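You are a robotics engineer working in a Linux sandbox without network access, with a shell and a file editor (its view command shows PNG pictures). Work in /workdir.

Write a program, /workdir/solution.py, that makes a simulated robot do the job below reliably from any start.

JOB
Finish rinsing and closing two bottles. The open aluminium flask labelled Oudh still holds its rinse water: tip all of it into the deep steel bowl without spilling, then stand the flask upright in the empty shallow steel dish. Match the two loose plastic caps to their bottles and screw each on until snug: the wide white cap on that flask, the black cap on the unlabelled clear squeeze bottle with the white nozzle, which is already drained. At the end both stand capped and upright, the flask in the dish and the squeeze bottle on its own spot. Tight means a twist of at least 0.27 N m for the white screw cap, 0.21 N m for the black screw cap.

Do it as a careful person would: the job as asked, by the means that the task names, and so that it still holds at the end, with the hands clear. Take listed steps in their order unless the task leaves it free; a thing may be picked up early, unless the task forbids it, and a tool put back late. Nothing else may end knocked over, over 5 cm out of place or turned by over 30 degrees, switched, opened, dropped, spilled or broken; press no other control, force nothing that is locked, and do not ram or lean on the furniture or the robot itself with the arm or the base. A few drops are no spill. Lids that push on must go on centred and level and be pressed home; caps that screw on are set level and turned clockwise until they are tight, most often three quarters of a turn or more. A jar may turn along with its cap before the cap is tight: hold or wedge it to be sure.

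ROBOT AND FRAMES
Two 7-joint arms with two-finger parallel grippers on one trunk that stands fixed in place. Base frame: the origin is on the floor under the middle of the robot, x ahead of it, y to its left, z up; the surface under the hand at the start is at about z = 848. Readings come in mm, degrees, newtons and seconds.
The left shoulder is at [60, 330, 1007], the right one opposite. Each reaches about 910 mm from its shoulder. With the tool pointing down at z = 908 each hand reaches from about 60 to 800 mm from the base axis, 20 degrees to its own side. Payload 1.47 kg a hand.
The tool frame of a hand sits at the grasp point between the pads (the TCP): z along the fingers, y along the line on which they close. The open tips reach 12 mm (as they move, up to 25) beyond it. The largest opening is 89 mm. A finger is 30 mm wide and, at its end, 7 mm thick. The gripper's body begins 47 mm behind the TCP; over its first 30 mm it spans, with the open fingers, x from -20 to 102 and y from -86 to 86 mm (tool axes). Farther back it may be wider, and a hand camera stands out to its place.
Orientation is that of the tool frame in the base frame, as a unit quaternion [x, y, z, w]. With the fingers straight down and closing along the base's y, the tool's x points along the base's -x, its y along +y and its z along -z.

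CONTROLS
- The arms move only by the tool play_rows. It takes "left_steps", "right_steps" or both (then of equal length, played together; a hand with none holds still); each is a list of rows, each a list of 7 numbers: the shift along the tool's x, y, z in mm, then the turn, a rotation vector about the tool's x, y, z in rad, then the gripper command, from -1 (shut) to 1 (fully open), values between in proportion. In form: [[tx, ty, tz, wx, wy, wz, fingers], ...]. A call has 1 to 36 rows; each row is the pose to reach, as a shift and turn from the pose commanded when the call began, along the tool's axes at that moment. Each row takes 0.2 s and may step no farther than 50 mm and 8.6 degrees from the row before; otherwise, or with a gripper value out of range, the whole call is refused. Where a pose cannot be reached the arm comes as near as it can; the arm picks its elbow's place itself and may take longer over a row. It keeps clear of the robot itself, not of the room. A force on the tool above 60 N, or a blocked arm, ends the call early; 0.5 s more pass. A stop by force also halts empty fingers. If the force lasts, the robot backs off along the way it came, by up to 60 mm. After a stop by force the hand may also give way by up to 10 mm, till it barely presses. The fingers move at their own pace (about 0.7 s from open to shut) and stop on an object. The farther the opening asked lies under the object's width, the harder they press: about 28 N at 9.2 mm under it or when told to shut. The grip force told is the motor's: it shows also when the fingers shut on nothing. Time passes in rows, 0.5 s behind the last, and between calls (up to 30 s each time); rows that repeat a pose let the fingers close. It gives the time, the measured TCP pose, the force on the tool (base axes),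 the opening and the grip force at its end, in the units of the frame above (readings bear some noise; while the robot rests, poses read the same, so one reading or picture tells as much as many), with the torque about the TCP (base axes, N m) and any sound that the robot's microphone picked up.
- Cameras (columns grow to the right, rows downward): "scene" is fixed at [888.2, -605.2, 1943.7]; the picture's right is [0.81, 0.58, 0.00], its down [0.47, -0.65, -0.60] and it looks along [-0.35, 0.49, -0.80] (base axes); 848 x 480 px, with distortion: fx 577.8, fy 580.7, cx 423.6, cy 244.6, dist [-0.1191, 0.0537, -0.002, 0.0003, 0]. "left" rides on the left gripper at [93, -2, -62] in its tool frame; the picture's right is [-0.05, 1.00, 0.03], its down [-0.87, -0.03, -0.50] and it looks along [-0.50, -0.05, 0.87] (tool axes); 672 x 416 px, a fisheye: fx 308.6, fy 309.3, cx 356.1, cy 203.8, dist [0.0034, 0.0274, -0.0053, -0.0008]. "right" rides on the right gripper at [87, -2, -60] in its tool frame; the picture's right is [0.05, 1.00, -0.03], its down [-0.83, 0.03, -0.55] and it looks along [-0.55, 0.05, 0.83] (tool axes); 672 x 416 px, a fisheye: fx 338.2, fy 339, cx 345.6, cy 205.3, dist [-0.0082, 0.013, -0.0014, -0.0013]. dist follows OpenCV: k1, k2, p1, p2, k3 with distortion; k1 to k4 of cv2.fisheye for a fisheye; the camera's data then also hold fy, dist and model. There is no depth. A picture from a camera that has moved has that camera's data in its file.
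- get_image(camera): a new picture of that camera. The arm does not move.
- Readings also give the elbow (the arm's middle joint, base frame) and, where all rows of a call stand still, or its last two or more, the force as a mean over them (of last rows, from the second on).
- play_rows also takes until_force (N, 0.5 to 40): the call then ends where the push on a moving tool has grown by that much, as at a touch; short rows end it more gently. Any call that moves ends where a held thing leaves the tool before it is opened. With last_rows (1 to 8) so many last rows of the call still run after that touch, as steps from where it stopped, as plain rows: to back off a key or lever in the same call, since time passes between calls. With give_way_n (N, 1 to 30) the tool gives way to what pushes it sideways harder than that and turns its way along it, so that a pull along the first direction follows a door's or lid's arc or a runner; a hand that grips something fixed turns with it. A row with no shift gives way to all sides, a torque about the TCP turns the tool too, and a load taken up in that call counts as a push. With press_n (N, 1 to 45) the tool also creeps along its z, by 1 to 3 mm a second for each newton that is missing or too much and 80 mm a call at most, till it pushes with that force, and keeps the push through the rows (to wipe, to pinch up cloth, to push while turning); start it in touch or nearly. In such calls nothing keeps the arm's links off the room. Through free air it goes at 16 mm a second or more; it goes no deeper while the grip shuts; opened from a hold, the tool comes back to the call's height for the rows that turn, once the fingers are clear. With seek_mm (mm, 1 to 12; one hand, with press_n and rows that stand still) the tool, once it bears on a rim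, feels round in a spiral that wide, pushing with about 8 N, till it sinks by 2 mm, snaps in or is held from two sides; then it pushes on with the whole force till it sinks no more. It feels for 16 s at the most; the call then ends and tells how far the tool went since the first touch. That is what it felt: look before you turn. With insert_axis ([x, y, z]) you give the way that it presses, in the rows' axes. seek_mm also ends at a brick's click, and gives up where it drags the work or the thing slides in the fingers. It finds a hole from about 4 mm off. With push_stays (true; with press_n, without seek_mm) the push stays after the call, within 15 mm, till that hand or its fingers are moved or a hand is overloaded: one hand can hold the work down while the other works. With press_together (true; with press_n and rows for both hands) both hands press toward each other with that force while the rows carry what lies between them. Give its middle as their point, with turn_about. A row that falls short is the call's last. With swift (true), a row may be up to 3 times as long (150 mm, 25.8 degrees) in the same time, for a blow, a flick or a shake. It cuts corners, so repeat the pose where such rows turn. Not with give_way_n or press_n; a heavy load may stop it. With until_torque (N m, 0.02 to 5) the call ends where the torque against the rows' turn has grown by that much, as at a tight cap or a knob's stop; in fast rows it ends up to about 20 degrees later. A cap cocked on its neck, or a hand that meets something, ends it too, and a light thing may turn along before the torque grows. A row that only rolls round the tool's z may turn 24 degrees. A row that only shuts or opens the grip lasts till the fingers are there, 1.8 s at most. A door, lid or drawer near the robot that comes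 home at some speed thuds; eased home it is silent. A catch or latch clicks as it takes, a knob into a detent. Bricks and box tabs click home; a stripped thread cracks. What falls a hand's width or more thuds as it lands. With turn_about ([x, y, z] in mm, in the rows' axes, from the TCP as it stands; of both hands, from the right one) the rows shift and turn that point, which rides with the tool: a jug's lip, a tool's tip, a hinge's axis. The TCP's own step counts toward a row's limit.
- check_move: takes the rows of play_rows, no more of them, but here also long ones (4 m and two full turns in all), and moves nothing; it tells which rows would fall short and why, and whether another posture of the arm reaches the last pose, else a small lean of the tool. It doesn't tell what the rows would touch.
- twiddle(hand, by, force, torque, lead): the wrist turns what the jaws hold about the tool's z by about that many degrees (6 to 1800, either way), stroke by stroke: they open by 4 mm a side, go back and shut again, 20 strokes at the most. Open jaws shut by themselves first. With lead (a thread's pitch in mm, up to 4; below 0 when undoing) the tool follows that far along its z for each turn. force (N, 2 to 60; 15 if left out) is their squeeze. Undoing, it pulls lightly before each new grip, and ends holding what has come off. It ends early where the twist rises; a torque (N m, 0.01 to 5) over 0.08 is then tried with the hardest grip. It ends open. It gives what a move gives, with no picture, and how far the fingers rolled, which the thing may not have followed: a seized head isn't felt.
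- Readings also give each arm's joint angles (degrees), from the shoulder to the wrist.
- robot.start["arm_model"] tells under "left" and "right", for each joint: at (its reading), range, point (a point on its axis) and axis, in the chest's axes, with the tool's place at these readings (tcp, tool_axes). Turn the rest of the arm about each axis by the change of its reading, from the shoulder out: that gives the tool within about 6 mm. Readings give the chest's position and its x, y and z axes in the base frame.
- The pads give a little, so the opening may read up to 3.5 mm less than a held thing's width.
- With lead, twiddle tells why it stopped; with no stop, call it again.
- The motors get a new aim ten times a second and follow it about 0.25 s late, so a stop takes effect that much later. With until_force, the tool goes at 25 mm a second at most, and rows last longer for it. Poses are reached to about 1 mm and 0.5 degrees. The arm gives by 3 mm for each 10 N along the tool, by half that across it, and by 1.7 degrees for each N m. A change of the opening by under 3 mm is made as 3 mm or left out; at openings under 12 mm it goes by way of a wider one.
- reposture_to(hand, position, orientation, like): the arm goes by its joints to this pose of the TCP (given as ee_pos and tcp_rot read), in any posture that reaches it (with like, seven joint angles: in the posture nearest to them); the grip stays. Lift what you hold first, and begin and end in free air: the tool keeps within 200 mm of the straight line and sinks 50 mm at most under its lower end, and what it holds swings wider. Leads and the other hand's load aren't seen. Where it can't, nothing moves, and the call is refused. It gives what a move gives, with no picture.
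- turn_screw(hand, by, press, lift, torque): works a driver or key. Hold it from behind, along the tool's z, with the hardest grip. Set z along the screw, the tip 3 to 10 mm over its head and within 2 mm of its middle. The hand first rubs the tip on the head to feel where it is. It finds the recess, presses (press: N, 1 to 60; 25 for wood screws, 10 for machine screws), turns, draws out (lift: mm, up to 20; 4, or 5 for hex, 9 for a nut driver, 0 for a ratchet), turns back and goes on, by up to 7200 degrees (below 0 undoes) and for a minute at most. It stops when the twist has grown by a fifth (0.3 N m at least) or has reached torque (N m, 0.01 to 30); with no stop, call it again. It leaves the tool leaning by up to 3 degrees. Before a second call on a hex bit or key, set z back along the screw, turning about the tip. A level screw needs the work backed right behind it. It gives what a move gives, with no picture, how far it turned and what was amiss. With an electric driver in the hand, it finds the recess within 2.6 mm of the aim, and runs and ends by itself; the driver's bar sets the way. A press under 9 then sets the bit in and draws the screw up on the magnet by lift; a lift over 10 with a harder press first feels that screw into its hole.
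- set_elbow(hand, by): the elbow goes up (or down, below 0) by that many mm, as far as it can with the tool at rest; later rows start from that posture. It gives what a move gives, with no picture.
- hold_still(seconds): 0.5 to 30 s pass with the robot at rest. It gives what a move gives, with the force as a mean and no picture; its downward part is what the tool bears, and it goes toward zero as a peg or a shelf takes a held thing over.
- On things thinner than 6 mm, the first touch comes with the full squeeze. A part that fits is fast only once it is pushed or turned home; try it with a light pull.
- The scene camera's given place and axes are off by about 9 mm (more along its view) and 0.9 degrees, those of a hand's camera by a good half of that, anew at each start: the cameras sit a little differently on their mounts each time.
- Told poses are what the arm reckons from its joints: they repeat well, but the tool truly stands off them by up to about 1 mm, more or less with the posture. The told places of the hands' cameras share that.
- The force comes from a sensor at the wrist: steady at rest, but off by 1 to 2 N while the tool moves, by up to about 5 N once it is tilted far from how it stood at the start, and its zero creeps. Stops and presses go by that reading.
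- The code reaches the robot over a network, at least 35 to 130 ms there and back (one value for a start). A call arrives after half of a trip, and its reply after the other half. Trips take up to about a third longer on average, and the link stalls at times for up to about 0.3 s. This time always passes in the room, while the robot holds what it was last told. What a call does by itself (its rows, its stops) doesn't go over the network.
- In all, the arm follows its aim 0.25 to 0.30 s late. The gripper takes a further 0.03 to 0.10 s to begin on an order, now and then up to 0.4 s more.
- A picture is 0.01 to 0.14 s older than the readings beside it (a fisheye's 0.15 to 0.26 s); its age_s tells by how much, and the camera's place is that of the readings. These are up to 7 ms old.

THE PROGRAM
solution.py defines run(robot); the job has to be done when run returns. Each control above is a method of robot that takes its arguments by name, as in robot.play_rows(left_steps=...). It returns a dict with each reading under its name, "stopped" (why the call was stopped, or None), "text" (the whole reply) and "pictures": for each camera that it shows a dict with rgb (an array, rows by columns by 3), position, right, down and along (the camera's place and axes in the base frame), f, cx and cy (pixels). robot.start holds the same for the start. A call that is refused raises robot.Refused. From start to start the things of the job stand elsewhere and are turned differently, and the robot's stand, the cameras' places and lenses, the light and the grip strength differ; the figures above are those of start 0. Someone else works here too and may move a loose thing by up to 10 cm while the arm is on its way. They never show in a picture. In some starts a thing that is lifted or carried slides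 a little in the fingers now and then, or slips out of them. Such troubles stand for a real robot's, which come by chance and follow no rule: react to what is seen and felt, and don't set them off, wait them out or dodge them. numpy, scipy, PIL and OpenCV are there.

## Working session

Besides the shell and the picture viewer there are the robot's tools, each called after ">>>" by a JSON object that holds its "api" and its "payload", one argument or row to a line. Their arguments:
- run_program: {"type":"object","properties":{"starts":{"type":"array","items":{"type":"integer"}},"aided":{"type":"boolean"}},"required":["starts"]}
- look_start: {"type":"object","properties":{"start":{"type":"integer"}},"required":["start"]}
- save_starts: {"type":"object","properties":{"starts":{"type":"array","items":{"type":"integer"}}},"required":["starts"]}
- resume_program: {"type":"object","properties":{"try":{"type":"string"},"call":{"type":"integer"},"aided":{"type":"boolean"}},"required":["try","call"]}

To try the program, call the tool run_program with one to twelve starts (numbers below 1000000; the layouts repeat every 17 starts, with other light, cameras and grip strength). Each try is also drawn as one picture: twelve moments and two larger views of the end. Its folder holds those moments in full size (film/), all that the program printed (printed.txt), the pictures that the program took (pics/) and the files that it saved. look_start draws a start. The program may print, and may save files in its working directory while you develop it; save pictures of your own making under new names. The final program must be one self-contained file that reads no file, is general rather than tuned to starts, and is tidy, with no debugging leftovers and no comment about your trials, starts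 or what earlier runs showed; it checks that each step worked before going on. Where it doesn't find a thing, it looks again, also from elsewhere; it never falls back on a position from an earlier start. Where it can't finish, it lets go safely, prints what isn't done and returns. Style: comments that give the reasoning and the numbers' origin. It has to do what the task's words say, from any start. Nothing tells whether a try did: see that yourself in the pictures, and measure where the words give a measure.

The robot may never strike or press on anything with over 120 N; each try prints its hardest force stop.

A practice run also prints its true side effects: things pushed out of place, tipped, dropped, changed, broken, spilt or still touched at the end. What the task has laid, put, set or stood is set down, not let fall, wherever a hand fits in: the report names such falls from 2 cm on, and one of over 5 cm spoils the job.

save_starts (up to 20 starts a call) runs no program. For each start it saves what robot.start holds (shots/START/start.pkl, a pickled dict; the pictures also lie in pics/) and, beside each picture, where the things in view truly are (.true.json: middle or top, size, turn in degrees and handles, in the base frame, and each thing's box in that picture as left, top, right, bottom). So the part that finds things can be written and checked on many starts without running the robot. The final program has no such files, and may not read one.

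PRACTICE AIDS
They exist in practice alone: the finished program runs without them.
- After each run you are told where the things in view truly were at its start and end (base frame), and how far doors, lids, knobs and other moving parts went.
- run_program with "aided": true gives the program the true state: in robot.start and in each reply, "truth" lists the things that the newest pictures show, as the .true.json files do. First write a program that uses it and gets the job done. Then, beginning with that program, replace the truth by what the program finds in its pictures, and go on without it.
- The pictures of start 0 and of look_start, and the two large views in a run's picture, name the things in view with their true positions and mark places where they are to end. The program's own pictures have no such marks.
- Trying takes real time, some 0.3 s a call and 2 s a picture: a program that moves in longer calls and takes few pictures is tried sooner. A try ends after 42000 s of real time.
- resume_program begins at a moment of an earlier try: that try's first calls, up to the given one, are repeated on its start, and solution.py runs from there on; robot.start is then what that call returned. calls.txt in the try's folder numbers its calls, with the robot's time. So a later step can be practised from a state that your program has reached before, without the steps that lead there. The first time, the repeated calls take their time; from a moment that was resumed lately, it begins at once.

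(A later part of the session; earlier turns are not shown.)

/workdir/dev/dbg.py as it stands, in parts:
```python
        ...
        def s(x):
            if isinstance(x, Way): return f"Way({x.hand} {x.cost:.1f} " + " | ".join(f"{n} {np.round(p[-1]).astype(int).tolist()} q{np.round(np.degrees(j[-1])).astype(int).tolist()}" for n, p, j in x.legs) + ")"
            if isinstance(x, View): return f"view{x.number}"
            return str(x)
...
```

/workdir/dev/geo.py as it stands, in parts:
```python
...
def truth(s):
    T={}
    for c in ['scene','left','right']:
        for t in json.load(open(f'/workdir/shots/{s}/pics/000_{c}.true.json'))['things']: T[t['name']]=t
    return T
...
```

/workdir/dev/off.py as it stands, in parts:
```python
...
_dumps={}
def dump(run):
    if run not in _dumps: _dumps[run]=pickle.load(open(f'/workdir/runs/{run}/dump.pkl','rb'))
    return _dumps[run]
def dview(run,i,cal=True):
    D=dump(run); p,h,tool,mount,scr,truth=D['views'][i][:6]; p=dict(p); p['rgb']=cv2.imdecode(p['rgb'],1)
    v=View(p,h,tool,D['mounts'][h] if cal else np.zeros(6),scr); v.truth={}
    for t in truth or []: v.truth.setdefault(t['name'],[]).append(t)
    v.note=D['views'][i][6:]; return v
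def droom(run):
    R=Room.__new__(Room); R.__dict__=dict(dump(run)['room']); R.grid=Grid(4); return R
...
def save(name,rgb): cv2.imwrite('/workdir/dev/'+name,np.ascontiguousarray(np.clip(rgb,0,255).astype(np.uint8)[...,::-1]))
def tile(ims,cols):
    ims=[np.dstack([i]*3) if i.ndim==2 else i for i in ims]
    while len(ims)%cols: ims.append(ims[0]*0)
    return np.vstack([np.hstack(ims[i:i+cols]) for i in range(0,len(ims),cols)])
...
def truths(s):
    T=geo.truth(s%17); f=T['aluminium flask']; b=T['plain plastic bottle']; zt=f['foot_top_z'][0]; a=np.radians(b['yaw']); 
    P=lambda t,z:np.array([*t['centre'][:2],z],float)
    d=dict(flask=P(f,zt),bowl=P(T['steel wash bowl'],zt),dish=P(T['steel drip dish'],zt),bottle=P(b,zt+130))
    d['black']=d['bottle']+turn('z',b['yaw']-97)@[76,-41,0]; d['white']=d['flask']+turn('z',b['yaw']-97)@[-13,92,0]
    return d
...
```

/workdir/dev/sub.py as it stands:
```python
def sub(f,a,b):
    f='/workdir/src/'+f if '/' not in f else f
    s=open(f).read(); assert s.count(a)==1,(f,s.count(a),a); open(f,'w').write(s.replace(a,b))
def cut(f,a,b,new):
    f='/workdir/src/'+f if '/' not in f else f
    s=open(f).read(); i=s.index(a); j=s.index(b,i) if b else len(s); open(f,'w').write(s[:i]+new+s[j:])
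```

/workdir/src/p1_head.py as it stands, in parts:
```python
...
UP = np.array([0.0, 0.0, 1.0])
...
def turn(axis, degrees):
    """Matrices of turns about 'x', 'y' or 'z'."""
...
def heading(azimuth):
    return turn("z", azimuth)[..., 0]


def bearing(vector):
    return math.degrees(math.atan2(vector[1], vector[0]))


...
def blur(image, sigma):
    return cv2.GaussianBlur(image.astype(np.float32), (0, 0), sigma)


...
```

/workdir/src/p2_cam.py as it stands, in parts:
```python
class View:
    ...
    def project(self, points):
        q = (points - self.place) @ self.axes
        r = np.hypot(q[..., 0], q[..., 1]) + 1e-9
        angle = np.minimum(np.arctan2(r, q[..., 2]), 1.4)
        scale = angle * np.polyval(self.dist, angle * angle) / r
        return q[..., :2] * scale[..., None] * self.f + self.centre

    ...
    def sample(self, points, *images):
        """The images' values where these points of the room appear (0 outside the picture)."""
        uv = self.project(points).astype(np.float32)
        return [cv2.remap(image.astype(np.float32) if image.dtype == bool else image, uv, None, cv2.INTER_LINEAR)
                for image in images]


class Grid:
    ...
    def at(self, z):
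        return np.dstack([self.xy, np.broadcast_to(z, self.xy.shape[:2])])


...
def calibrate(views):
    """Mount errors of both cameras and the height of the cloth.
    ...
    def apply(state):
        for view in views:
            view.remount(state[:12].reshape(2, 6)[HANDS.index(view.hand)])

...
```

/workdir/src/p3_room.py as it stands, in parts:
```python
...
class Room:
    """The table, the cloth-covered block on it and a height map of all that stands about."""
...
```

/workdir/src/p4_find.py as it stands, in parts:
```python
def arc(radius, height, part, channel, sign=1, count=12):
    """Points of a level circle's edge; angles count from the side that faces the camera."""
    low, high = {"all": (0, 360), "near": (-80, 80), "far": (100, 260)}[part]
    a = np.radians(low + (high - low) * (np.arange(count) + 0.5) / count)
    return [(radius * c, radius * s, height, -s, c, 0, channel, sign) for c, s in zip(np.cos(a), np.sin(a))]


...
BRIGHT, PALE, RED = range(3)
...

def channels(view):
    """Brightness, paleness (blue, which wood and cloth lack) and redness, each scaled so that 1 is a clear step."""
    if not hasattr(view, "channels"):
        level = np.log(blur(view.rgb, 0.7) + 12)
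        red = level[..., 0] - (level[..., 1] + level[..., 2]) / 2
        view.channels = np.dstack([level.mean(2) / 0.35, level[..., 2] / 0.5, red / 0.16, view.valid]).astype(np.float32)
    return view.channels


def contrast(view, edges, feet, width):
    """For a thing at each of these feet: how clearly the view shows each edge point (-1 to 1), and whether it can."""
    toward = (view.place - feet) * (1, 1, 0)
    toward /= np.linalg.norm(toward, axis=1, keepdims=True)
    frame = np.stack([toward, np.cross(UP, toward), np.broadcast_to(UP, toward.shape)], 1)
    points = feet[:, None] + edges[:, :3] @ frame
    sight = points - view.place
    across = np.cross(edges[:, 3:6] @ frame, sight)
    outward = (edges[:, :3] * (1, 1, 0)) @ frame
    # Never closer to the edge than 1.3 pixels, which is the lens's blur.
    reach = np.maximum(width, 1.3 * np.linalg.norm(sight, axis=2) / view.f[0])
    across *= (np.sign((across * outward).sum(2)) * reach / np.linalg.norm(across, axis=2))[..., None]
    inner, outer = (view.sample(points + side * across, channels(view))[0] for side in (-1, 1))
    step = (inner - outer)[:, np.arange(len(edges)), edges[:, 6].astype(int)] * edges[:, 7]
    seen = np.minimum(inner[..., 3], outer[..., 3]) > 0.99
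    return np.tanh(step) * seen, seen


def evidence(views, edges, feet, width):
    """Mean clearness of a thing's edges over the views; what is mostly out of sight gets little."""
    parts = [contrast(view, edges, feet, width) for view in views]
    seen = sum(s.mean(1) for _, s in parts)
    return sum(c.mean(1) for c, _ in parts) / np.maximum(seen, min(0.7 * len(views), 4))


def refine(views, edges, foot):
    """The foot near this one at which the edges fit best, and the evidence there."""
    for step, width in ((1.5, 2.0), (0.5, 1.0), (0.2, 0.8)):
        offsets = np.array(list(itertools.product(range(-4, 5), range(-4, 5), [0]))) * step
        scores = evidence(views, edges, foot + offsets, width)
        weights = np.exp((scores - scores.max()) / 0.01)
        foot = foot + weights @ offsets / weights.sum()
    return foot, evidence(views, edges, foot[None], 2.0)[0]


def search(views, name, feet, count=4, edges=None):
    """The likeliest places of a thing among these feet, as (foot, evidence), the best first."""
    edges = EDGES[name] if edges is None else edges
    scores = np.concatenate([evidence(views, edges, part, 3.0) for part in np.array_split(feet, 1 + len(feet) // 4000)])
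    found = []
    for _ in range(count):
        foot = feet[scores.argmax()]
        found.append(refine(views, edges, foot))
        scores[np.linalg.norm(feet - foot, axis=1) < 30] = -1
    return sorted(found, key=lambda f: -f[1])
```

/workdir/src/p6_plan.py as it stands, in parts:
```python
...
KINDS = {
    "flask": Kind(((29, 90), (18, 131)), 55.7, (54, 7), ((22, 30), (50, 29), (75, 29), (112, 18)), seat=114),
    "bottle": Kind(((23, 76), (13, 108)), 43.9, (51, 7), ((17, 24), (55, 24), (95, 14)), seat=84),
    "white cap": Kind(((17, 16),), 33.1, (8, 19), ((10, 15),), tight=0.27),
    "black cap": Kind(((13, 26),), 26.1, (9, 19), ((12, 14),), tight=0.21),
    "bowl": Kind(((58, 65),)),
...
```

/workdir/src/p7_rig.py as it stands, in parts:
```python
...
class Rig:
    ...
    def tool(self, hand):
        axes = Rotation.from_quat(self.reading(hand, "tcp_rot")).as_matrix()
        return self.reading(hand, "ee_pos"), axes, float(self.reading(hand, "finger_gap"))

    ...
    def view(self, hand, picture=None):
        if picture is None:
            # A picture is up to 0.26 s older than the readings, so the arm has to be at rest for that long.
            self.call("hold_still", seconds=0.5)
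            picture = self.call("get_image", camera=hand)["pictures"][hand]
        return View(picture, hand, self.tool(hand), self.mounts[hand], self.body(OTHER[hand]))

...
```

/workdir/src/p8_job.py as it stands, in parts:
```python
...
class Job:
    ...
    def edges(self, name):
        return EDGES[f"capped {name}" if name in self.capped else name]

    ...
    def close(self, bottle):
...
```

```bash
cd /workdir && cat > /tmp/e.py <<'EOF'
exec(open('/workdir/dev/sub.py').read())
cut('p4_find.py','def channels(view):','def refine(','''def channels(view):
    """Brightness, paleness (blue, which wood and cloth lack) and redness, as bytes in which a clear step is 24."""
    if not hasattr(view, "channels"):
        level = np.log(blur(view.rgb, 0.7) / 12 + 1)
        red = level[..., 0] - (level[..., 1] + level[..., 2]) / 2
        steps = np.dstack([level.mean(2) / 0.35, level[..., 2] / 0.5, 4 + red / 0.16, view.valid])
        view.channels = np.rint(24 * steps).clip(0, 255).astype(np.uint8)
    return view.channels


def contrast(view, edges, feet, width, ups):
    """For a thing at each of these feet: how clearly the view shows each edge point (-1 to 1), and whether it can."""
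    ups = np.broadcast_to(ups, feet.shape)
    sideways = np.cross(ups, view.place - feet)
    sideways /= np.linalg.norm(sideways, axis=1, keepdims=True)
    frame = np.stack([np.cross(sideways, ups), sideways, ups], 1)
    points = feet[:, None] + edges[:, :3] @ frame
    sight = points - view.place
    across = np.cross(edges[:, 3:6] @ frame, sight)
    outward = (edges[:, :3] * (1, 1, 0)) @ frame
    # Never closer to the edge than 1.3 pixels, which is the lens's blur.
    reach = np.maximum(width, 1.3 * np.linalg.norm(sight, axis=2) / view.f[0])
    across *= (np.sign((across * outward).sum(2)) * reach / np.linalg.norm(across, axis=2))[..., None]
    inner, outer = (view.sample(points + side * across, channels(view))[0] / 24 for side in (-1, 1))
    step = (inner - outer)[:, np.arange(len(edges)), edges[:, 6].astype(int)]
    seen = np.minimum(inner[..., 3], outer[..., 3]) > 0.99
    return np.tanh(np.where(edges[:, 7], step * edges[:, 7], np.abs(step))) * seen, seen


def evidence(views, edges, feet, width, ups=UP):
    """Mean clearness of a thing's edges over the views; what is mostly out of sight gets little."""
    parts = [contrast(view, edges, feet, width, ups) for view in views]
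    seen = sum(s.mean(1) for _, s in parts)
    return sum(c.mean(1) for c, _ in parts) / np.maximum(seen, min(0.7 * len(views), 4))


''')
EOF
python /tmp/e.py; cat > /tmp/mem.py <<'EOF'
exec(open('/workdir/dev/off.py').read())
import resource
m=lambda s:print(s,resource.getrusage(0).ru_maxrss//1024,'MB',round(time.process_time(),1))
m('import'); run='016_start7'; dump(run); m('dump')
views=[dview(run,i,False) for i in range(18)]; m('views')
mo,cz,res=calibrate(views); m('cal'); print(mo,cz,res, dump(run)['mounts'])
room=Room(views,cz); m('room'); R0=droom(run); print(room.table_z,R0.table_z,(room.rises!=R0.rises).mean(),(room.block!=R0.block).sum())
cells = room.grid.at(room.ground)
on_table = ndimage.binary_dilation(room.rises > 0, iterations=6) & ~room.block & (np.abs(cells[..., 1]) < 450)
for name in KINDS:
    print(name,[(f,round(e,2)) for f,e in search(views, name, cells[room.block if name in ("bottle", "black cap") else on_table])][:2])
m('search'); print(truths(7))
EOF
python /tmp/mem.py
```

```text
import 93 MB 0.5
dump 115 MB 0.5
views 175 MB 0.9
cal 244 MB 6.7
{'left': array([ 3.44,  1.33,  8.93,  0.15, -0.22, -0.25]), 'right': array([ 6.58,  4.68,  2.83,  0.42, -0.32, -0.01])} 848.1740645073396 0.306813435109234 {'left': array([ 3.44,  1.33,  8.93,  0.15, -0.22, -0.25]), 'right': array([ 6.58,  4.68,  2.83,  0.42, -0.32, -0.01])}
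room 244 MB 15.6
719.0740262286066 719.0740262286066 0.0 0
flask [(array([ 523.12, -148.55,  719.07]), np.float64(0.74)), (array([756.42, 357.42, 719.07]), np.float64(0.2))]
bottle [(array([839.89,  60.22, 848.17]), np.float64(0.59)), (array([ 929.97, -105.1 ,  848.17]), np.float64(0.13))]
white cap [(array([ 500.39, -237.8 ,  719.07]), np.float64(0.68)), (array([559.4 , 356.4 , 719.07]), np.float64(0.31))]
black cap [(array([772.23, 112.78, 848.17]), np.float64(0.87)), (array([ 908.26, -217.08,  848.17]), np.float64(0.15))]
bowl [(array([557.33,  20.85, 719.07]), np.float64(0.61)), (array([554.15, 283.15, 719.07]), np.float64(0.26))]
dish [(array([ 414.64, -124.62,  719.07]), np.float64(0.7)), (array([553.78, 284.47, 719.07]), np.float64(0.6))]
search 310 MB 26.8
{'flask': array([ 523., -148.,  718.]), 'bowl': array([557.,  22., 718.]), 'dish': array([ 414., -124.,  718.]), 'bottle': array([840.,  61., 848.]), 'black': array([771.35, 113.38, 848.  ]), 'white': array([ 521.45, -240.9 ,  718.  ])}
```

```bash
cd /workdir && cat > /tmp/own.py <<'EOF'
exec(open('/workdir/dev/off.py').read())
TN={'flask':'aluminium flask','bottle':'plain plastic bottle','white cap':'white screw cap','black cap':'black screw cap'}
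for run in sorted(os.path.basename(os.path.dirname(f)) for f in glob.glob('/workdir/runs/017*/dump.pkl')):
    D=dump(run)
    for i,V in enumerate(D['views']):
        if len(V)<7: continue
        n=V[6]; h=V[1]; name=n['held'][h]
        if not name: continue
        tcp,ax,gap=V[2]
        T=[t for t in V[5] or [] if t['name']==TN[name]]
        s=''
        if T:
            t=min(T,key=lambda t:np.linalg.norm(np.array(t['centre'])-tcp)); s=str(((np.array(t['centre'])-tcp)@ax).round(1))+' tilt %s size %s'%(t.get('tilt'),t['size'])
        print(run[9:],i,h[0],name,name in n['capped'],n['where'][-1],'pitch %.0f'%np.degrees(np.arccos(-ax[2,2])),s)
    _dumps.clear()
EOF
python /tmp/own.py
```

```text
0 19 l flask False take pitch 58 [6.5 0.3 3.7] tilt 0 size [58.0, 58.0, 123.0]
0 21 l flask False carry pitch 58 [6.4 0.5 4.1] tilt 0 size [58.0, 58.0, 123.0]
0 22 l flask False carry pitch 58 [6.5 1.3 4.3] tilt 1 size [58.0, 58.0, 123.0]
0 25 l flask False empty_flask pitch 82 [ 5.7 -1.8  3.4] tilt 135 size [58.0, 58.0, 123.0]
0 26 l flask False carry pitch 58 [6.5 1.  3.4] tilt 0 size [58.0, 58.0, 123.0]
0 27 l flask False carry pitch 58 [7.2 1.2 4. ] tilt 0 size [58.0, 58.0, 123.0]
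0 31 l flask False take pitch 58 [6.9 0.8 3.1] tilt 0 size [58.0, 58.0, 123.0]
0 32 l flask False carry pitch 58 [6.8 0.7 4.3] tilt 1 size [58.0, 58.0, 123.0]
0 33 l flask False carry pitch 58 [5.9 0.4 3.5] tilt 0 size [58.0, 58.0, 123.0]
0 36 r flask False take pitch 84 [8.8 0.1 3.8] tilt 0 size [58.0, 58.0, 123.0]
0 38 l white cap False take pitch 0 [ 0.6  0.3 16.6] tilt 0 size [34.0, 34.0, 16.0]
0 39 l white cap False carry pitch 0 [ 0.3  0.6 16.5] tilt 0 size [34.0, 34.0, 16.0]
0 40 l white cap False carry pitch 0 [-0.6  0.4 16.8] tilt 0 size [34.0, 34.0, 16.0]
0 41 l white cap False seat_cap pitch 0 [-0.1  0.5 16.4] tilt 0 size [34.0, 34.0, 16.0]
0 42 r flask False seat_cap pitch 84 [8.7 0.1 3.5] tilt 0 size [58.0, 58.0, 123.0]
10 19 r flask False take pitch 58 [5.2 0.3 2.9] tilt 0 size [58.0, 58.0, 123.0]
10 21 r flask False carry pitch 58 [5.3 0.3 2.7] tilt 0 size [58.0, 58.0, 123.0]
10 22 r flask False carry pitch 58 [5.2 0.4 1.9] tilt 0 size [58.0, 58.0, 123.0]
10 25 r flask False empty_flask pitch 89 [5.2 0.  2.1] tilt 135 size [58.0, 58.0, 123.0]
10 26 r flask False carry pitch 58 [ 5.1 -0.1  2.2] tilt 0 size [58.0, 58.0, 123.0]
10 27 r flask False carry pitch 58 [5.3 0.3 2.5] tilt 0 size [58.0, 58.0, 123.0]
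10 31 l flask False take pitch 84 [7.4 0.6 5.8] tilt 0 size [58.0, 58.0, 123.0]
10 33 r white cap False take pitch 0 [-1.  -0.7 16.8] tilt 0 size [34.0, 34.0, 16.0]
10 34 r white cap False carry pitch 0 [-0.7 -0.3 17. ] tilt 0 size [34.0, 34.0, 16.0]
10 35 r white cap False carry pitch 0 [-0.6 -0.6 16.8] tilt 0 size [34.0, 34.0, 16.0]
10 36 r white cap False seat_cap pitch 0 [-0.1  0.2 16.5] tilt 0 size [34.0, 34.0, 16.0]
10 37 l flask False seat_cap pitch 84 [7.4 0.4 5.7] tilt 0 size [58.0, 58.0, 123.0]
10 38 l flask True close pitch 84 [7.3 0.3 6.1] tilt 1 size [58.0, 58.0, 123.0]
10 41 l bottle False take pitch 58 [-3.8  0.4 10.1] tilt 0 size [46.0, 46.0, 92.0]
10 42 l bottle False carry pitch 58 [-4.2  1.3  9.8] tilt 0 size [46.0, 46.0, 92.0]
10 43 l bottle False carry pitch 58 [-4.1  0.8  9.5] tilt 1 size [46.0, 46.0, 92.0]
10 46 l black cap False take pitch 24 [ 0.1 -0.1 18.2] tilt 0 size [26.0, 26.0, 26.0]
10 47 l black cap False carry pitch 24 [ 0.1  0.4 18.3] tilt 0 size [26.0, 26.0, 26.0]
10 48 l black cap False carry pitch 24 [-0.3  0.1 17.7] tilt 0 size [26.0, 26.0, 26.0]
10 51 l bottle False take pitch 84 [-4.9  0.8  9.2] tilt 0 size [46.0, 46.0, 92.0]
10 53 r black cap False take pitch 0 [-1.8 -1.  12.6] tilt 0 size [26.0, 26.0, 26.0]
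10 54 r black cap False carry pitch 0 [-1.5 -0.7 12.4] tilt 0 size [26.0, 26.0, 26.0]
10 55 r black cap False carry pitch 1 [-2.6  0.4 12.7] tilt 0 size [26.0, 26.0, 26.0]
10 56 r black cap False seat_cap pitch 0 [-2.2  0.2 12.7] tilt 0 size [26.0, 26.0, 26.0]
10 57 l bottle False seat_cap pitch 84 [-5.   0.8  9.3] tilt 0 size [46.0, 46.0, 92.0]
12 19 l flask False take pitch 58 [ 5.5 -2.1  2.3] tilt 0 size [58.0, 58.0, 123.0]
12 21 l flask False carry pitch 58 [-14.3  -2.4  14.7] tilt 0 size [58.0, 58.0, 123.0]
12 22 l flask False carry pitch 58 [-14.7  -1.7  14.5] tilt 1 size [58.0, 58.0, 123.0]
12 25 l flask False empty_flask pitch 82 [-15.9   0.3  16.7] tilt 132 size [58.0, 58.0, 123.0]
12 26 l flask False carry pitch 58 [-15.1  -1.9  14.7] tilt 4 size [58.0, 58.0, 123.0]
12 27 l flask False carry pitch 58 [-17.8  -2.1  15.1] tilt 7 size [58.0, 58.0, 123.0]
13 19 l flask False take pitch 67 [5.9 0.3 4.4] tilt 0 size [58.0, 58.0, 123.0]
13 21 l flask False carry pitch 67 [6.4 0.4 5. ] tilt 0 size [58.0, 58.0, 123.0]
13 22 l flask False carry pitch 67 [5.9 0.3 4.1] tilt 0 size [58.0, 58.0, 123.0]
13 25 l flask False empty_flask pitch 73 [5.3 0.2 4.6] tilt 135 size [58.0, 58.0, 123.0]
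13 26 l flask False carry pitch 67 [6.1 0.1 5.2] tilt 0 size [58.0, 58.0, 123.0]
13 27 l flask False carry pitch 67 [5.2 0.2 4.4] tilt 0 size [58.0, 58.0, 123.0]
13 31 l flask False take pitch 58 [ 6.2 -0.6  3.8] tilt 0 size [58.0, 58.0, 123.0]
13 32 l flask False carry pitch 58 [6.2 0.1 3.7] tilt 0 size [58.0, 58.0, 123.0]
13 33 l flask False carry pitch 58 [5.6 0.3 3.9] tilt 0 size [58.0, 58.0, 123.0]
13 36 r flask False take pitch 84 [ 8.3 -0.1  2.8] tilt 0 size [58.0, 58.0, 123.0]
13 38 l white cap False take pitch 0 [-0.6  0.3 17.1] tilt 0 size [34.0, 34.0, 16.0]
13 39 l white cap False carry pitch 0 [-1.2  0.3 16.6] tilt 0 size [34.0, 34.0, 16.0]
13 40 l white cap False carry pitch 0 [-1.3 -0.2 16.5] tilt 0 size [34.0, 34.0, 16.0]
13 41 l white cap False seat_cap pitch 0 [-1.2 -0.1 17.2] tilt 1 size [34.0, 34.0, 16.0]
13 42 r flask False seat_cap pitch 84 [ 8.3 -0.1  2.8] tilt 0 size [58.0, 58.0, 123.0]
14 19 l flask False take pitch 67 [6.9 0.1 2.5] tilt 0 size [58.0, 58.0, 123.0]
14 21 l flask False carry pitch 67 [ 7.5 -0.3  2.8] tilt 0 size [58.0, 58.0, 123.0]
14 22 l flask False carry pitch 67 [ 6.9 -0.5  2.4] tilt 0 size [58.0, 58.0, 123.0]
14 25 l flask False empty_flask pitch 73 [ 7.7 -0.2  3.2] tilt 135 size [58.0, 58.0, 123.0]
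14 26 l flask False carry pitch 67 [ 6.9 -0.9  3. ] tilt 0 size [58.0, 58.0, 123.0]
14 27 l flask False carry pitch 67 [ 7.8 -0.6  2.7] tilt 0 size [58.0, 58.0, 123.0]
14 31 l flask False take pitch 58 [ 4.9 -0.7  2.5] tilt 0 size [58.0, 58.0, 123.0]
14 32 l flask False carry pitch 58 [ 5.5 -0.8  2.7] tilt 0 size [58.0, 58.0, 123.0]
14 33 l flask False carry pitch 58 [ 4.7 -0.5  2.8] tilt 0 size [58.0, 58.0, 123.0]
14 36 r flask False take pitch 84 [7.8 0.1 4.2] tilt 0 size [58.0, 58.0, 123.0]
14 38 l white cap False take pitch 0 [ 0.3 -0.5 17.2] tilt 0 size [34.0, 34.0, 16.0]
14 39 l white cap False carry pitch 0 [-0.5 -1.4 16.4] tilt 0 size [34.0, 34.0, 16.0]
14 40 l white cap False carry pitch 0 [ 1.2 -0.5 17. ] tilt 0 size [34.0, 34.0, 16.0]
14 41 l white cap False seat_cap pitch 0 [ 1.9 -0.1 16.8] tilt 0 size [34.0, 34.0, 16.0]
14 42 r flask False seat_cap pitch 84 [ 7.8 -0.2  4.1] tilt 0 size [58.0, 58.0, 123.0]
14 43 r flask True close pitch 85 [ 7.5 -0.1  3.3] tilt 0 size [58.0, 58.0, 123.0]
14 46 l flask True take pitch 58 [5.2 0.2 0.8] tilt 0 size [58.0, 58.0, 123.0]
14 47 l flask True carry pitch 58 [ 5.6 -0.1  1.1] tilt 0 size [58.0, 58.0, 123.0]
14 48 l flask True carry pitch 58 [ 6.  -0.9  1.4] tilt 0 size [58.0, 58.0, 123.0]
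14 51 l bottle False take pitch 84 [-4.8 -0.5  6.8] tilt 0 size [46.0, 46.0, 92.0]
14 53 r black cap False take pitch 0 [ 0.7 -0.7 12.3] tilt 0 size [26.0, 26.0, 26.0]
14 54 r black cap False carry pitch 0 [ 1.  -0.8 12.2] tilt 0 size [26.0, 26.0, 26.0]
14 55 r black cap False carry pitch 0 [ 1.2 -0.8 12.5] tilt 0 size [26.0, 26.0, 26.0]
14 56 r black cap False seat_cap pitch 0 [ 1.1 -0.2 12.7] tilt 0 size [26.0, 26.0, 26.0]
14 57 l bottle False seat_cap pitch 84 [-4.8 -0.5  6.8] tilt 0 size [46.0, 46.0, 92.0]
14 58 l bottle True close pitch 84 [-4.8 -0.4  6.9] tilt 0 size [46.0, 46.0, 92.0]
4 19 r flask False take pitch 58 [5.6 0.4 3.4] tilt 0 size [58.0, 58.0, 123.0]
4 21 r flask False carry pitch 58 [5.7 0.2 2.3] tilt 1 size [58.0, 58.0, 123.0]
4 22 r flask False carry pitch 58 [ 5.4 -0.2  3.2] tilt 0 size [58.0, 58.0, 123.0]
4 24 r flask False carry pitch 58 [6.  0.4 3. ] tilt 0 size [58.0, 58.0, 123.0]
4 25 r flask False carry pitch 58 [ 5.7 -0.3  2.4] tilt 0 size [58.0, 58.0, 123.0]
4 28 r flask False empty_flask pitch 82 [ 6.3 -0.8  2. ] tilt 136 size [58.0, 58.0, 123.0]
4 29 r flask False carry pitch 58 [ 5.6 -0.1  2.7] tilt 1 size [58.0, 58.0, 123.0]
4 30 r flask False carry pitch 58 [ 5.8 -0.5  2.5] tilt 1 size [58.0, 58.0, 123.0]
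4 34 r flask False take pitch 58 [ 6.5 -0.2  3.3] tilt 0 size [58.0, 58.0, 123.0]
4 35 r flask False carry pitch 58 [ 6.2 -0.4  3.6] tilt 0 size [58.0, 58.0, 123.0]
4 36 r flask False carry pitch 58 [ 1.9 -0.3  2. ] tilt 4 size [58.0, 58.0, 123.0]
4 39 l white cap False take pitch 12 [-1.5 -0.5 19.5] tilt 0 size [34.0, 34.0, 16.0]
4 40 l white cap False carry pitch 12 [-1.7 -0.4 19.3] tilt 1 size [34.0, 34.0, 16.0]
4 41 l white cap False carry pitch 12 [-1.  -0.3 18.6] tilt 3 size [34.0, 34.0, 16.0]
4 44 l flask False take pitch 84 [ 7.7 -0.4  3.4] tilt 1 size [58.0, 58.0, 123.0]
4 46 r white cap False take pitch 0 [-0.7 -0.4 16.8] tilt 0 size [34.0, 34.0, 16.0]
4 47 r white cap False carry pitch 0 [-0.1 -0.4 16.8] tilt 0 size [34.0, 34.0, 16.0]
4 48 r white cap False carry pitch 0 [-0.7 -0.  17.3] tilt 0 size [34.0, 34.0, 16.0]
4 49 r white cap False seat_cap pitch 0 [-0.7  0.4 17.1] tilt 0 size [34.0, 34.0, 16.0]
4 50 l flask False seat_cap pitch 84 [ 7.7 -0.2  3.7] tilt 1 size [58.0, 58.0, 123.0]
6 19 r flask False take pitch 58 [6.  0.6 2.7] tilt 0 size [58.0, 58.0, 123.0]
6 21 r flask False carry pitch 58 [5.4 0.5 3.1] tilt 0 size [58.0, 58.0, 123.0]
6 22 r flask False carry pitch 58 [ 5.1 -0.1  2.9] tilt 1 size [58.0, 58.0, 123.0]
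6 25 r flask False empty_flask pitch 82 [5.7 0.4 2.6] tilt 135 size [58.0, 58.0, 123.0]
6 26 r flask False carry pitch 58 [5.9 0.7 3. ] tilt 0 size [58.0, 58.0, 123.0]
6 27 r flask False carry pitch 58 [-0.3 -0.   2. ] tilt 4 size [58.0, 58.0, 123.0]
6 31 r flask False take pitch 58 [5.9 0.2 3.2] tilt 0 size [58.0, 58.0, 123.0]
6 32 r flask False carry pitch 58 [ 5.4 -0.1  2.8] tilt 1 size [58.0, 58.0, 123.0]
6 33 r flask False carry pitch 58 [ 4.8 -0.   1.9] tilt 1 size [58.0, 58.0, 123.0]
6 36 r flask False take pitch 84 [9.7 0.4 4.1] tilt 0 size [58.0, 58.0, 123.0]
6 38 l white cap False take pitch 0 [-1.4 -0.6 16.7] tilt 0 size [34.0, 34.0, 16.0]
6 39 l white cap False carry pitch 0 [-1.6 -0.8 16.9] tilt 0 size [34.0, 34.0, 16.0]
6 40 l white cap False carry pitch 0 [-1.2 -0.2 16.5] tilt 1 size [34.0, 34.0, 16.0]
6 41 l white cap False seat_cap pitch 0 [-0.8 -0.3 17.3] tilt 1 size [34.0, 34.0, 16.0]
6 42 r flask False seat_cap pitch 84 [9.6 0.5 4.2] tilt 0 size [58.0, 58.0, 123.0]
```

```bash
cd /workdir && sed -i 's|1 + len(feet) // 4000|1 + len(feet) // 1000|' src/p4_find.py && cat > dev/own.py <<'EOF'
exec(open('/workdir/dev/off.py').read())
TN={'flask':'aluminium flask','bottle':'plain plastic bottle','white cap':'white screw cap','black cap':'black screw cap'}
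def own(run,i):
    v=dview(run,i); n=v.note[0]; name=n['held'][v.hand]; tcp,ax,gap=v.tool
    t=min(v.truth[TN[name]],key=lambda t:np.linalg.norm(np.array(t['centre'])-tcp))
    return v,name,name in n['capped'],t
def owns(pat='017*'):
    for run in sorted(os.path.basename(os.path.dirname(f)) for f in glob.glob(f'/workdir/runs/{pat}/dump.pkl')):
        for i,V in enumerate(dump(run)['views']):
            if len(V)>6 and V[6]['held'][V[1]]: yield run,i,V[6]['held'][V[1]]
        _dumps.clear()
def circles(v,foot,cs,up=UP,sc=1,im=None):
    im=cv2.resize(v.rgb,None,fx=sc,fy=sc,interpolation=cv2.INTER_CUBIC) if im is None else im
    e=np.linalg.svd(up[None])[2][1:]
    for k,(r,h) in enumerate(cs):
        for p in v.project(foot+h*up+r*heading(np.arange(0,360,12))[:,:2]@e): cv2.circle(im,tuple(np.rint((p+.5)*sc-.5).astype(int)),1,[(255,0,0),(0,255,0),(0,128,255),(255,255,0),(255,0,255),(0,255,255)][k%6],-1)
    return im
EOF
cat > /tmp/o.py <<'EOF'
exec(open('/workdir/dev/own.py').read())
ims=[]
for run,i in (('017_start0',22),('017_start13',27),('017_start10',31),('017_start6',33)):
    v,name,c,t=own(run,i); foot=np.array(t['centre'])-UP*t['size'][2]/2
    ims.append(circles(v,foot,[(12.3,122),(17.3,104),(29,82)]))
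save('m.png',tile(ims,2))
EOF
python /tmp/o.py
```

```text
(no output)
```

View /workdir/dev/m.png

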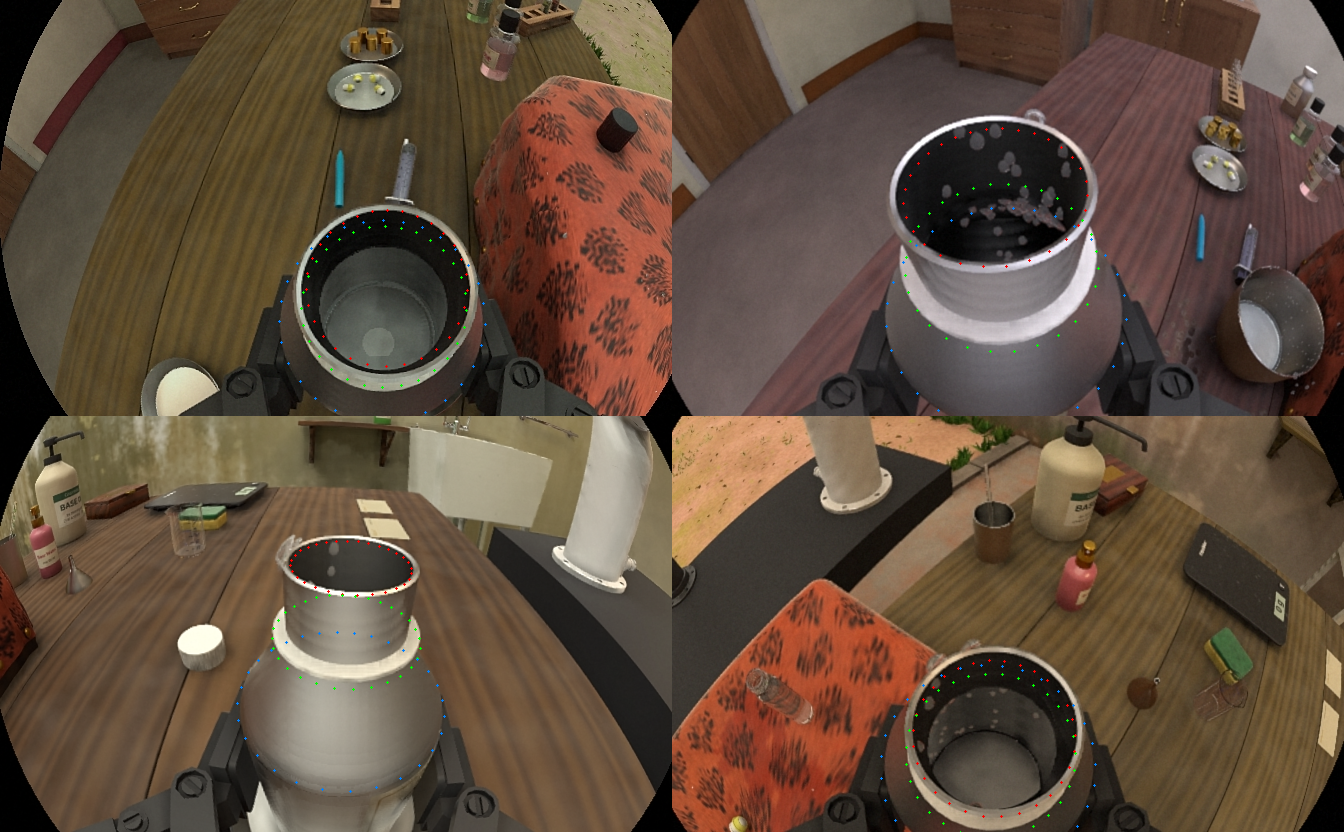

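```bash
cd /workdir && cat > /tmp/o.py <<'EOF'
exec(open('/workdir/dev/own.py').read())
ims=[]
for run,i in (('017_start0',40),('017_start4',41),('017_start10',36),('017_start10',48),('017_start10',55),('017_start14',55),('017_start10',43),('017_start14',48),('017_start14',58)):
    v,name,c,t=own(run,i); foot=np.array(t['centre'])-UP*t['size'][2]/2
    cs={'white cap':[(17.2,15.5),(17.2,0.5)],'black cap':[(12.6,26),(12.6,1)],'bottle':[(9.6,94.5),(11.2,79),(22,62),(12.6,106)],'flask':[(17.2,126),(17.2,111),(29,82)]}[name]
    v.rgb=np.where(v.valid[...,None],v.rgb,v.rgb//2+np.uint8([0,0,60])).astype(np.uint8)
    im=circles(v,foot,cs,sc=1.5); ims.append(im[150:624,280:780])
save('m.png',tile(ims,3))
EOF
python /tmp/o.py
```

```text
(no output)
```

View /workdir/dev/m.png

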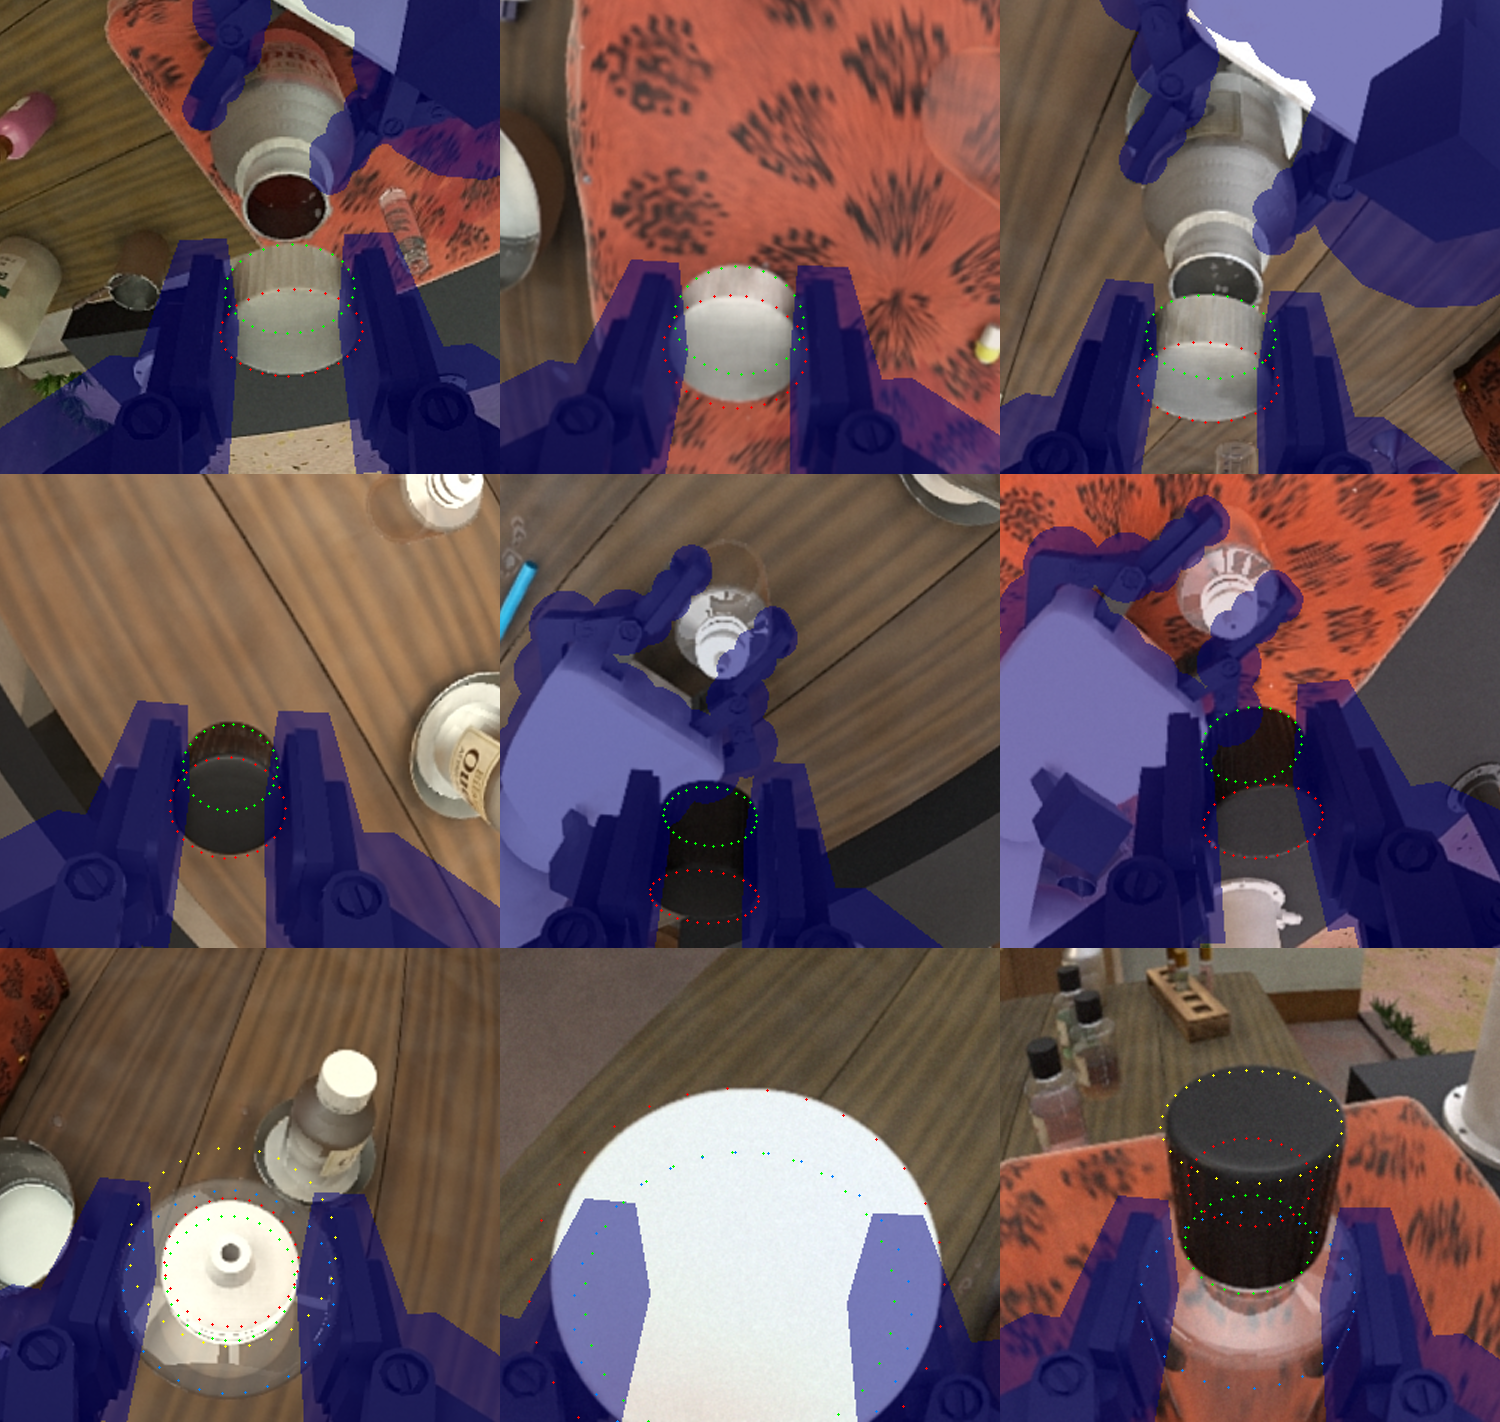

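```bash
cd /workdir && cat >> src/p4_find.py <<'EOF'


# What the camera of the holding hand sees of each thing, from 4 to 12 cm off; a sign of 0 takes a step either way.
HELD_EDGES = {
    "flask": arc(12.7, 122.7, "all", BRIGHT, -1, 20) + arc(16.5, 106, "near", BRIGHT, 1, 14),
    "bottle": arc(9.8, 94.5, "far", PALE) + arc(11.2, 79, "near", PALE) + arc(1.2, 104, "all", BRIGHT, -1, 8),
    "white cap": arc(17, 15.5, "far", PALE, 0) + arc(17, 15.5, "near", BRIGHT, 0, 8) + arc(17.2, 0.5, "near", PALE, 0),
    "black cap": arc(12.6, 26, "far", BRIGHT, 0) + arc(12.6, 26, "near", BRIGHT, 1, 8) + arc(12.6, 1, "near", BRIGHT, -1),
    "capped flask": arc(17, 126, "all", PALE, 1, 24),
    "capped bottle": arc(12.6, 106, "far", BRIGHT, 0) + arc(12.6, 106, "near", BRIGHT, 0) + arc(12.6, 81, "near", BRIGHT, -1),
}
HELD_EDGES = {name: np.array(rows, float) for name, rows in HELD_EDGES.items()}


def slide_seen(view, edges, foot, up):
    """Foot and added lean of a thing in the jaws that was last known at this foot, and the evidence for them.

    Between flat pads it can only shift in their plane and lean about the line on which they close.
    """
    tcp, axes, _ = view.tool
    top, gripped = edges[:, 2].max(), (tcp - foot) @ up
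    slide = np.zeros(4)
    for counts, steps, width in (((17, 0, 10, 2), (2, 0, 2, 6), 1.5), ((3, 2, 3, 3), (1, 1, 1, 2), 0.7),
                                 ((2, 2, 2, 3), (0.4, 0.4, 0.4, 1), 0.4)):
        slides = slide + np.array(list(itertools.product(*[range(-n, n + 1) for n in counts]))) * steps
        ups = Rotation.from_rotvec(np.radians(slides[:, 3:]) * axes[:, 1]).apply(up)
        feet = foot + top * (up - ups) + slides[:, :3] @ axes.T
        # Where the picture leaves a choice, the smaller slide is the likelier.
        size = np.c_[(feet - foot + gripped * (ups - up)) @ axes, slides[:, 3]] / (8, 4, 5, 6)
        clearness = evidence([view], edges, feet, width, ups)
        scores = clearness - 0.05 * np.linalg.norm(size, axis=1)
        best = scores.argmax()
        slide = slides[best]
    return feet[best], slide[3], clearness[best]
EOF
cat > dev/held.py <<'EOF'
exec(open('/workdir/dev/own.py').read())
def known(v):
    n=v.note[0]; tcp,ax,gap=v.tool; name=n['held'][v.hand]
    az=bearing(ax[:,1])+90; foot=tcp+turn('z',az)@n['offsets'][v.hand]
    return ('capped ' if name in n['capped'] else '')+name,foot
def cases(kind,pat='017*'):
    for run,i,name in list(owns(pat)):
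        if name!=kind.replace('capped ',''): continue
        if len(_dumps)>1: _dumps.clear()
        v,name,c,t=own(run,i); k,foot=known(v)
        if k==kind and t['tilt']<30: yield run,i,v,foot,t
EOF
cat > /tmp/h.py <<'EOF'
exec(open('/workdir/dev/held.py').read())
for kind in sys.argv[1:]:
  for run,i,v,foot,t in cases(kind):
    if v.note[0]['where'][-1]!='carry' and kind=='flask': continue
    t0=time.process_time(); f,lean,c=slide_seen(v,HELD_EDGES[kind],foot,UP); ax=v.tool[1]
    up=Rotation.from_rotvec(np.radians(lean)*ax[:,1]).apply(UP)
    print(kind,run[9:],i,'p%.0f'%np.degrees(np.arccos(-ax[2,2])),'dfoot',((f-foot)@ax).round(1),'lean',lean,'true',t['tilt'],'c %.2f'%c,'cerr',((f+up*t['size'][2]/2-t['centre'])@ax).round(1))
EOF
python /tmp/h.py flask
```

```text
flask 0 21 p58 dfoot [ 0.4  1.  -0.6] lean 0.0 true 0 c 0.88 cerr [ 0.   0.5 -1.4]
flask 0 22 p58 dfoot [-1.5  1.  -1.4] lean -1.0 true 1 c 0.96 cerr [-1.4 -0.3 -1.5]
flask 0 26 p58 dfoot [ 0.2  1.  -0.2] lean 0.0 true 0 c 0.91 cerr [-0.2  0.  -0.3]
flask 0 27 p58 dfoot [-0.7  0.4 -1.8] lean -1.0 true 0 c 0.96 cerr [-1.3 -0.8 -1.6]
flask 0 32 p58 dfoot [ 0.4  1.  -0. ] lean 0.0 true 1 c 0.91 cerr [-0.1  0.2 -1.8]
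flask 0 33 p58 dfoot [-1.1  1.  -1.4] lean -1.0 true 0 c 0.92 cerr [-0.1  0.6 -1.5]
flask 10 21 p58 dfoot [15.3  0.  16.5] lean 11.0 true 0 c 0.61 cerr [ 9.3 -0.3  7.5]
flask 10 22 p58 dfoot [14.7  0.4 17.3] lean 11.0 true 0 c 0.69 cerr [8.7 0.  9.1]
flask 10 26 p58 dfoot [13.8  0.  18.8] lean 11.0 true 0 c 0.67 cerr [ 7.8  0.1 10.4]
flask 10 27 p58 dfoot [14.4  0.  18.2] lean 11.0 true 0 c 0.64 cerr [ 8.2 -0.3  9.5]
flask 12 21 p58 dfoot [-8.9  0.  27.9] lean 9.0 true 0 c 0.92 cerr [5.9 2.4 8.4]
flask 12 22 p58 dfoot [-9.   0.  27.9] lean 9.0 true 1 c 0.93 cerr [6.3 1.7 8.7]
flask 12 26 p58 dfoot [-15.5   0.6  17.6] lean 5.0 true 4 c 0.87 cerr [2.8 2.4 1.5]
flask 12 27 p58 dfoot [-15.3   0.   26.9] lean 11.0 true 7 c 0.89 cerr [1.7 2.1 5.5]
flask 13 21 p67 dfoot [-1.   0.6 -1.8] lean -1.0 true 0 c 0.97 cerr [-0.5  0.2 -1.7]
flask 13 22 p67 dfoot [-0.6  0.4  0.2] lean 0.0 true 0 c 0.98 cerr [-0.   0.1  0.1]
flask 13 26 p67 dfoot [-0.6 -0.   0.2] lean 0.0 true 0 c 0.98 cerr [-0.2 -0.  -0.9]
flask 13 27 p67 dfoot [-0.6 -0.   0. ] lean 0.0 true 0 c 0.96 cerr [ 0.6 -0.2 -0.3]
flask 13 32 p58 dfoot [-0.8  0.   0.4] lean 0.0 true 0 c 0.90 cerr [-0.5 -0.1 -0.3]
flask 13 33 p58 dfoot [-1.7  0.6 -0.8] lean -1.0 true 0 c 0.89 cerr [-0.2  0.3 -0.9]
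flask 14 21 p67 dfoot [-1.2 -0.4 -1.6] lean -1.0 true 0 c 0.97 cerr [-0.7 -0.1  0.8]
flask 14 22 p67 dfoot [-0.2 -0.4 -0.8] lean 0.0 true 0 c 0.96 cerr [0.6 0.1 1.1]
flask 14 26 p67 dfoot [-0.2  0.4 -0.8] lean 0.0 true 0 c 0.97 cerr [0.6 1.3 0.5]
flask 14 27 p67 dfoot [-0.2  0.  -0.4] lean 0.0 true 0 c 0.97 cerr [-0.3  0.6  1.2]
flask 14 32 p58 dfoot [-12.6  -0.4  -2.9] lean -7.0 true 0 c 0.53 cerr [-9.2  0.4  4. ]
flask 14 33 p58 dfoot [-12.2   0.   -3.4] lean -7.0 true 0 c 0.63 cerr [-8.   0.5  3.4]
flask 4 21 p58 dfoot [-0.2  0.6 -1. ] lean 0.0 true 1 c 0.90 cerr [ 0.5  0.4 -0.2]
flask 4 22 p58 dfoot [-0.6  0.4 -1. ] lean 0.0 true 0 c 0.87 cerr [ 0.4  0.6 -1.1]
flask 4 24 p58 dfoot [-0.2  0.4 -1.4] lean 0.0 true 0 c 0.90 cerr [ 0.2  0.  -1.3]
flask 4 25 p58 dfoot [-1.   0.4 -0.6] lean 0.0 true 0 c 0.88 cerr [-0.3  0.7  0.2]
flask 4 29 p58 dfoot [-0.9  0.6 -2.8] lean -1.0 true 1 c 0.84 cerr [ 0.5  0.7 -1.5]
flask 4 30 p58 dfoot [-2.   1.  -3.9] lean -2.0 true 1 c 0.86 cerr [-0.3  1.5 -1.4]
flask 4 35 p58 dfoot [-0.8  0.6 -0.6] lean 0.0 true 0 c 0.87 cerr [ 0.2  1.  -1.2]
flask 4 36 p58 dfoot [ -9.4   0.  -10.9] lean -3.0 true 4 c 0.80 cerr [-2.6  0.3 -7.1]
flask 6 21 p58 dfoot [-1.1  0.4 -1.4] lean -1.0 true 0 c 0.96 cerr [-0.2 -0.1 -1. ]
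flask 6 22 p58 dfoot [-1.9  0.  -1.4] lean -1.0 true 1 c 0.95 cerr [-0.7  0.1 -0.7]
flask 6 26 p58 dfoot [-1.5 -0.  -1.4] lean -1.0 true 0 c 0.97 cerr [-1.1 -0.7 -0.9]
flask 6 27 p58 dfoot [ 4.1  0.4 13.9] lean 10.0 true 4 c 0.65 cerr [3.7 0.4 6. ]
flask 6 32 p58 dfoot [-1.3  0.4 -1.2] lean -1.0 true 1 c 0.97 cerr [-0.4  0.5  0.1]
flask 6 33 p58 dfoot [-3.2  0.  -3.1] lean -2.0 true 1 c 0.95 cerr [-1.2  0.   0.1]
```

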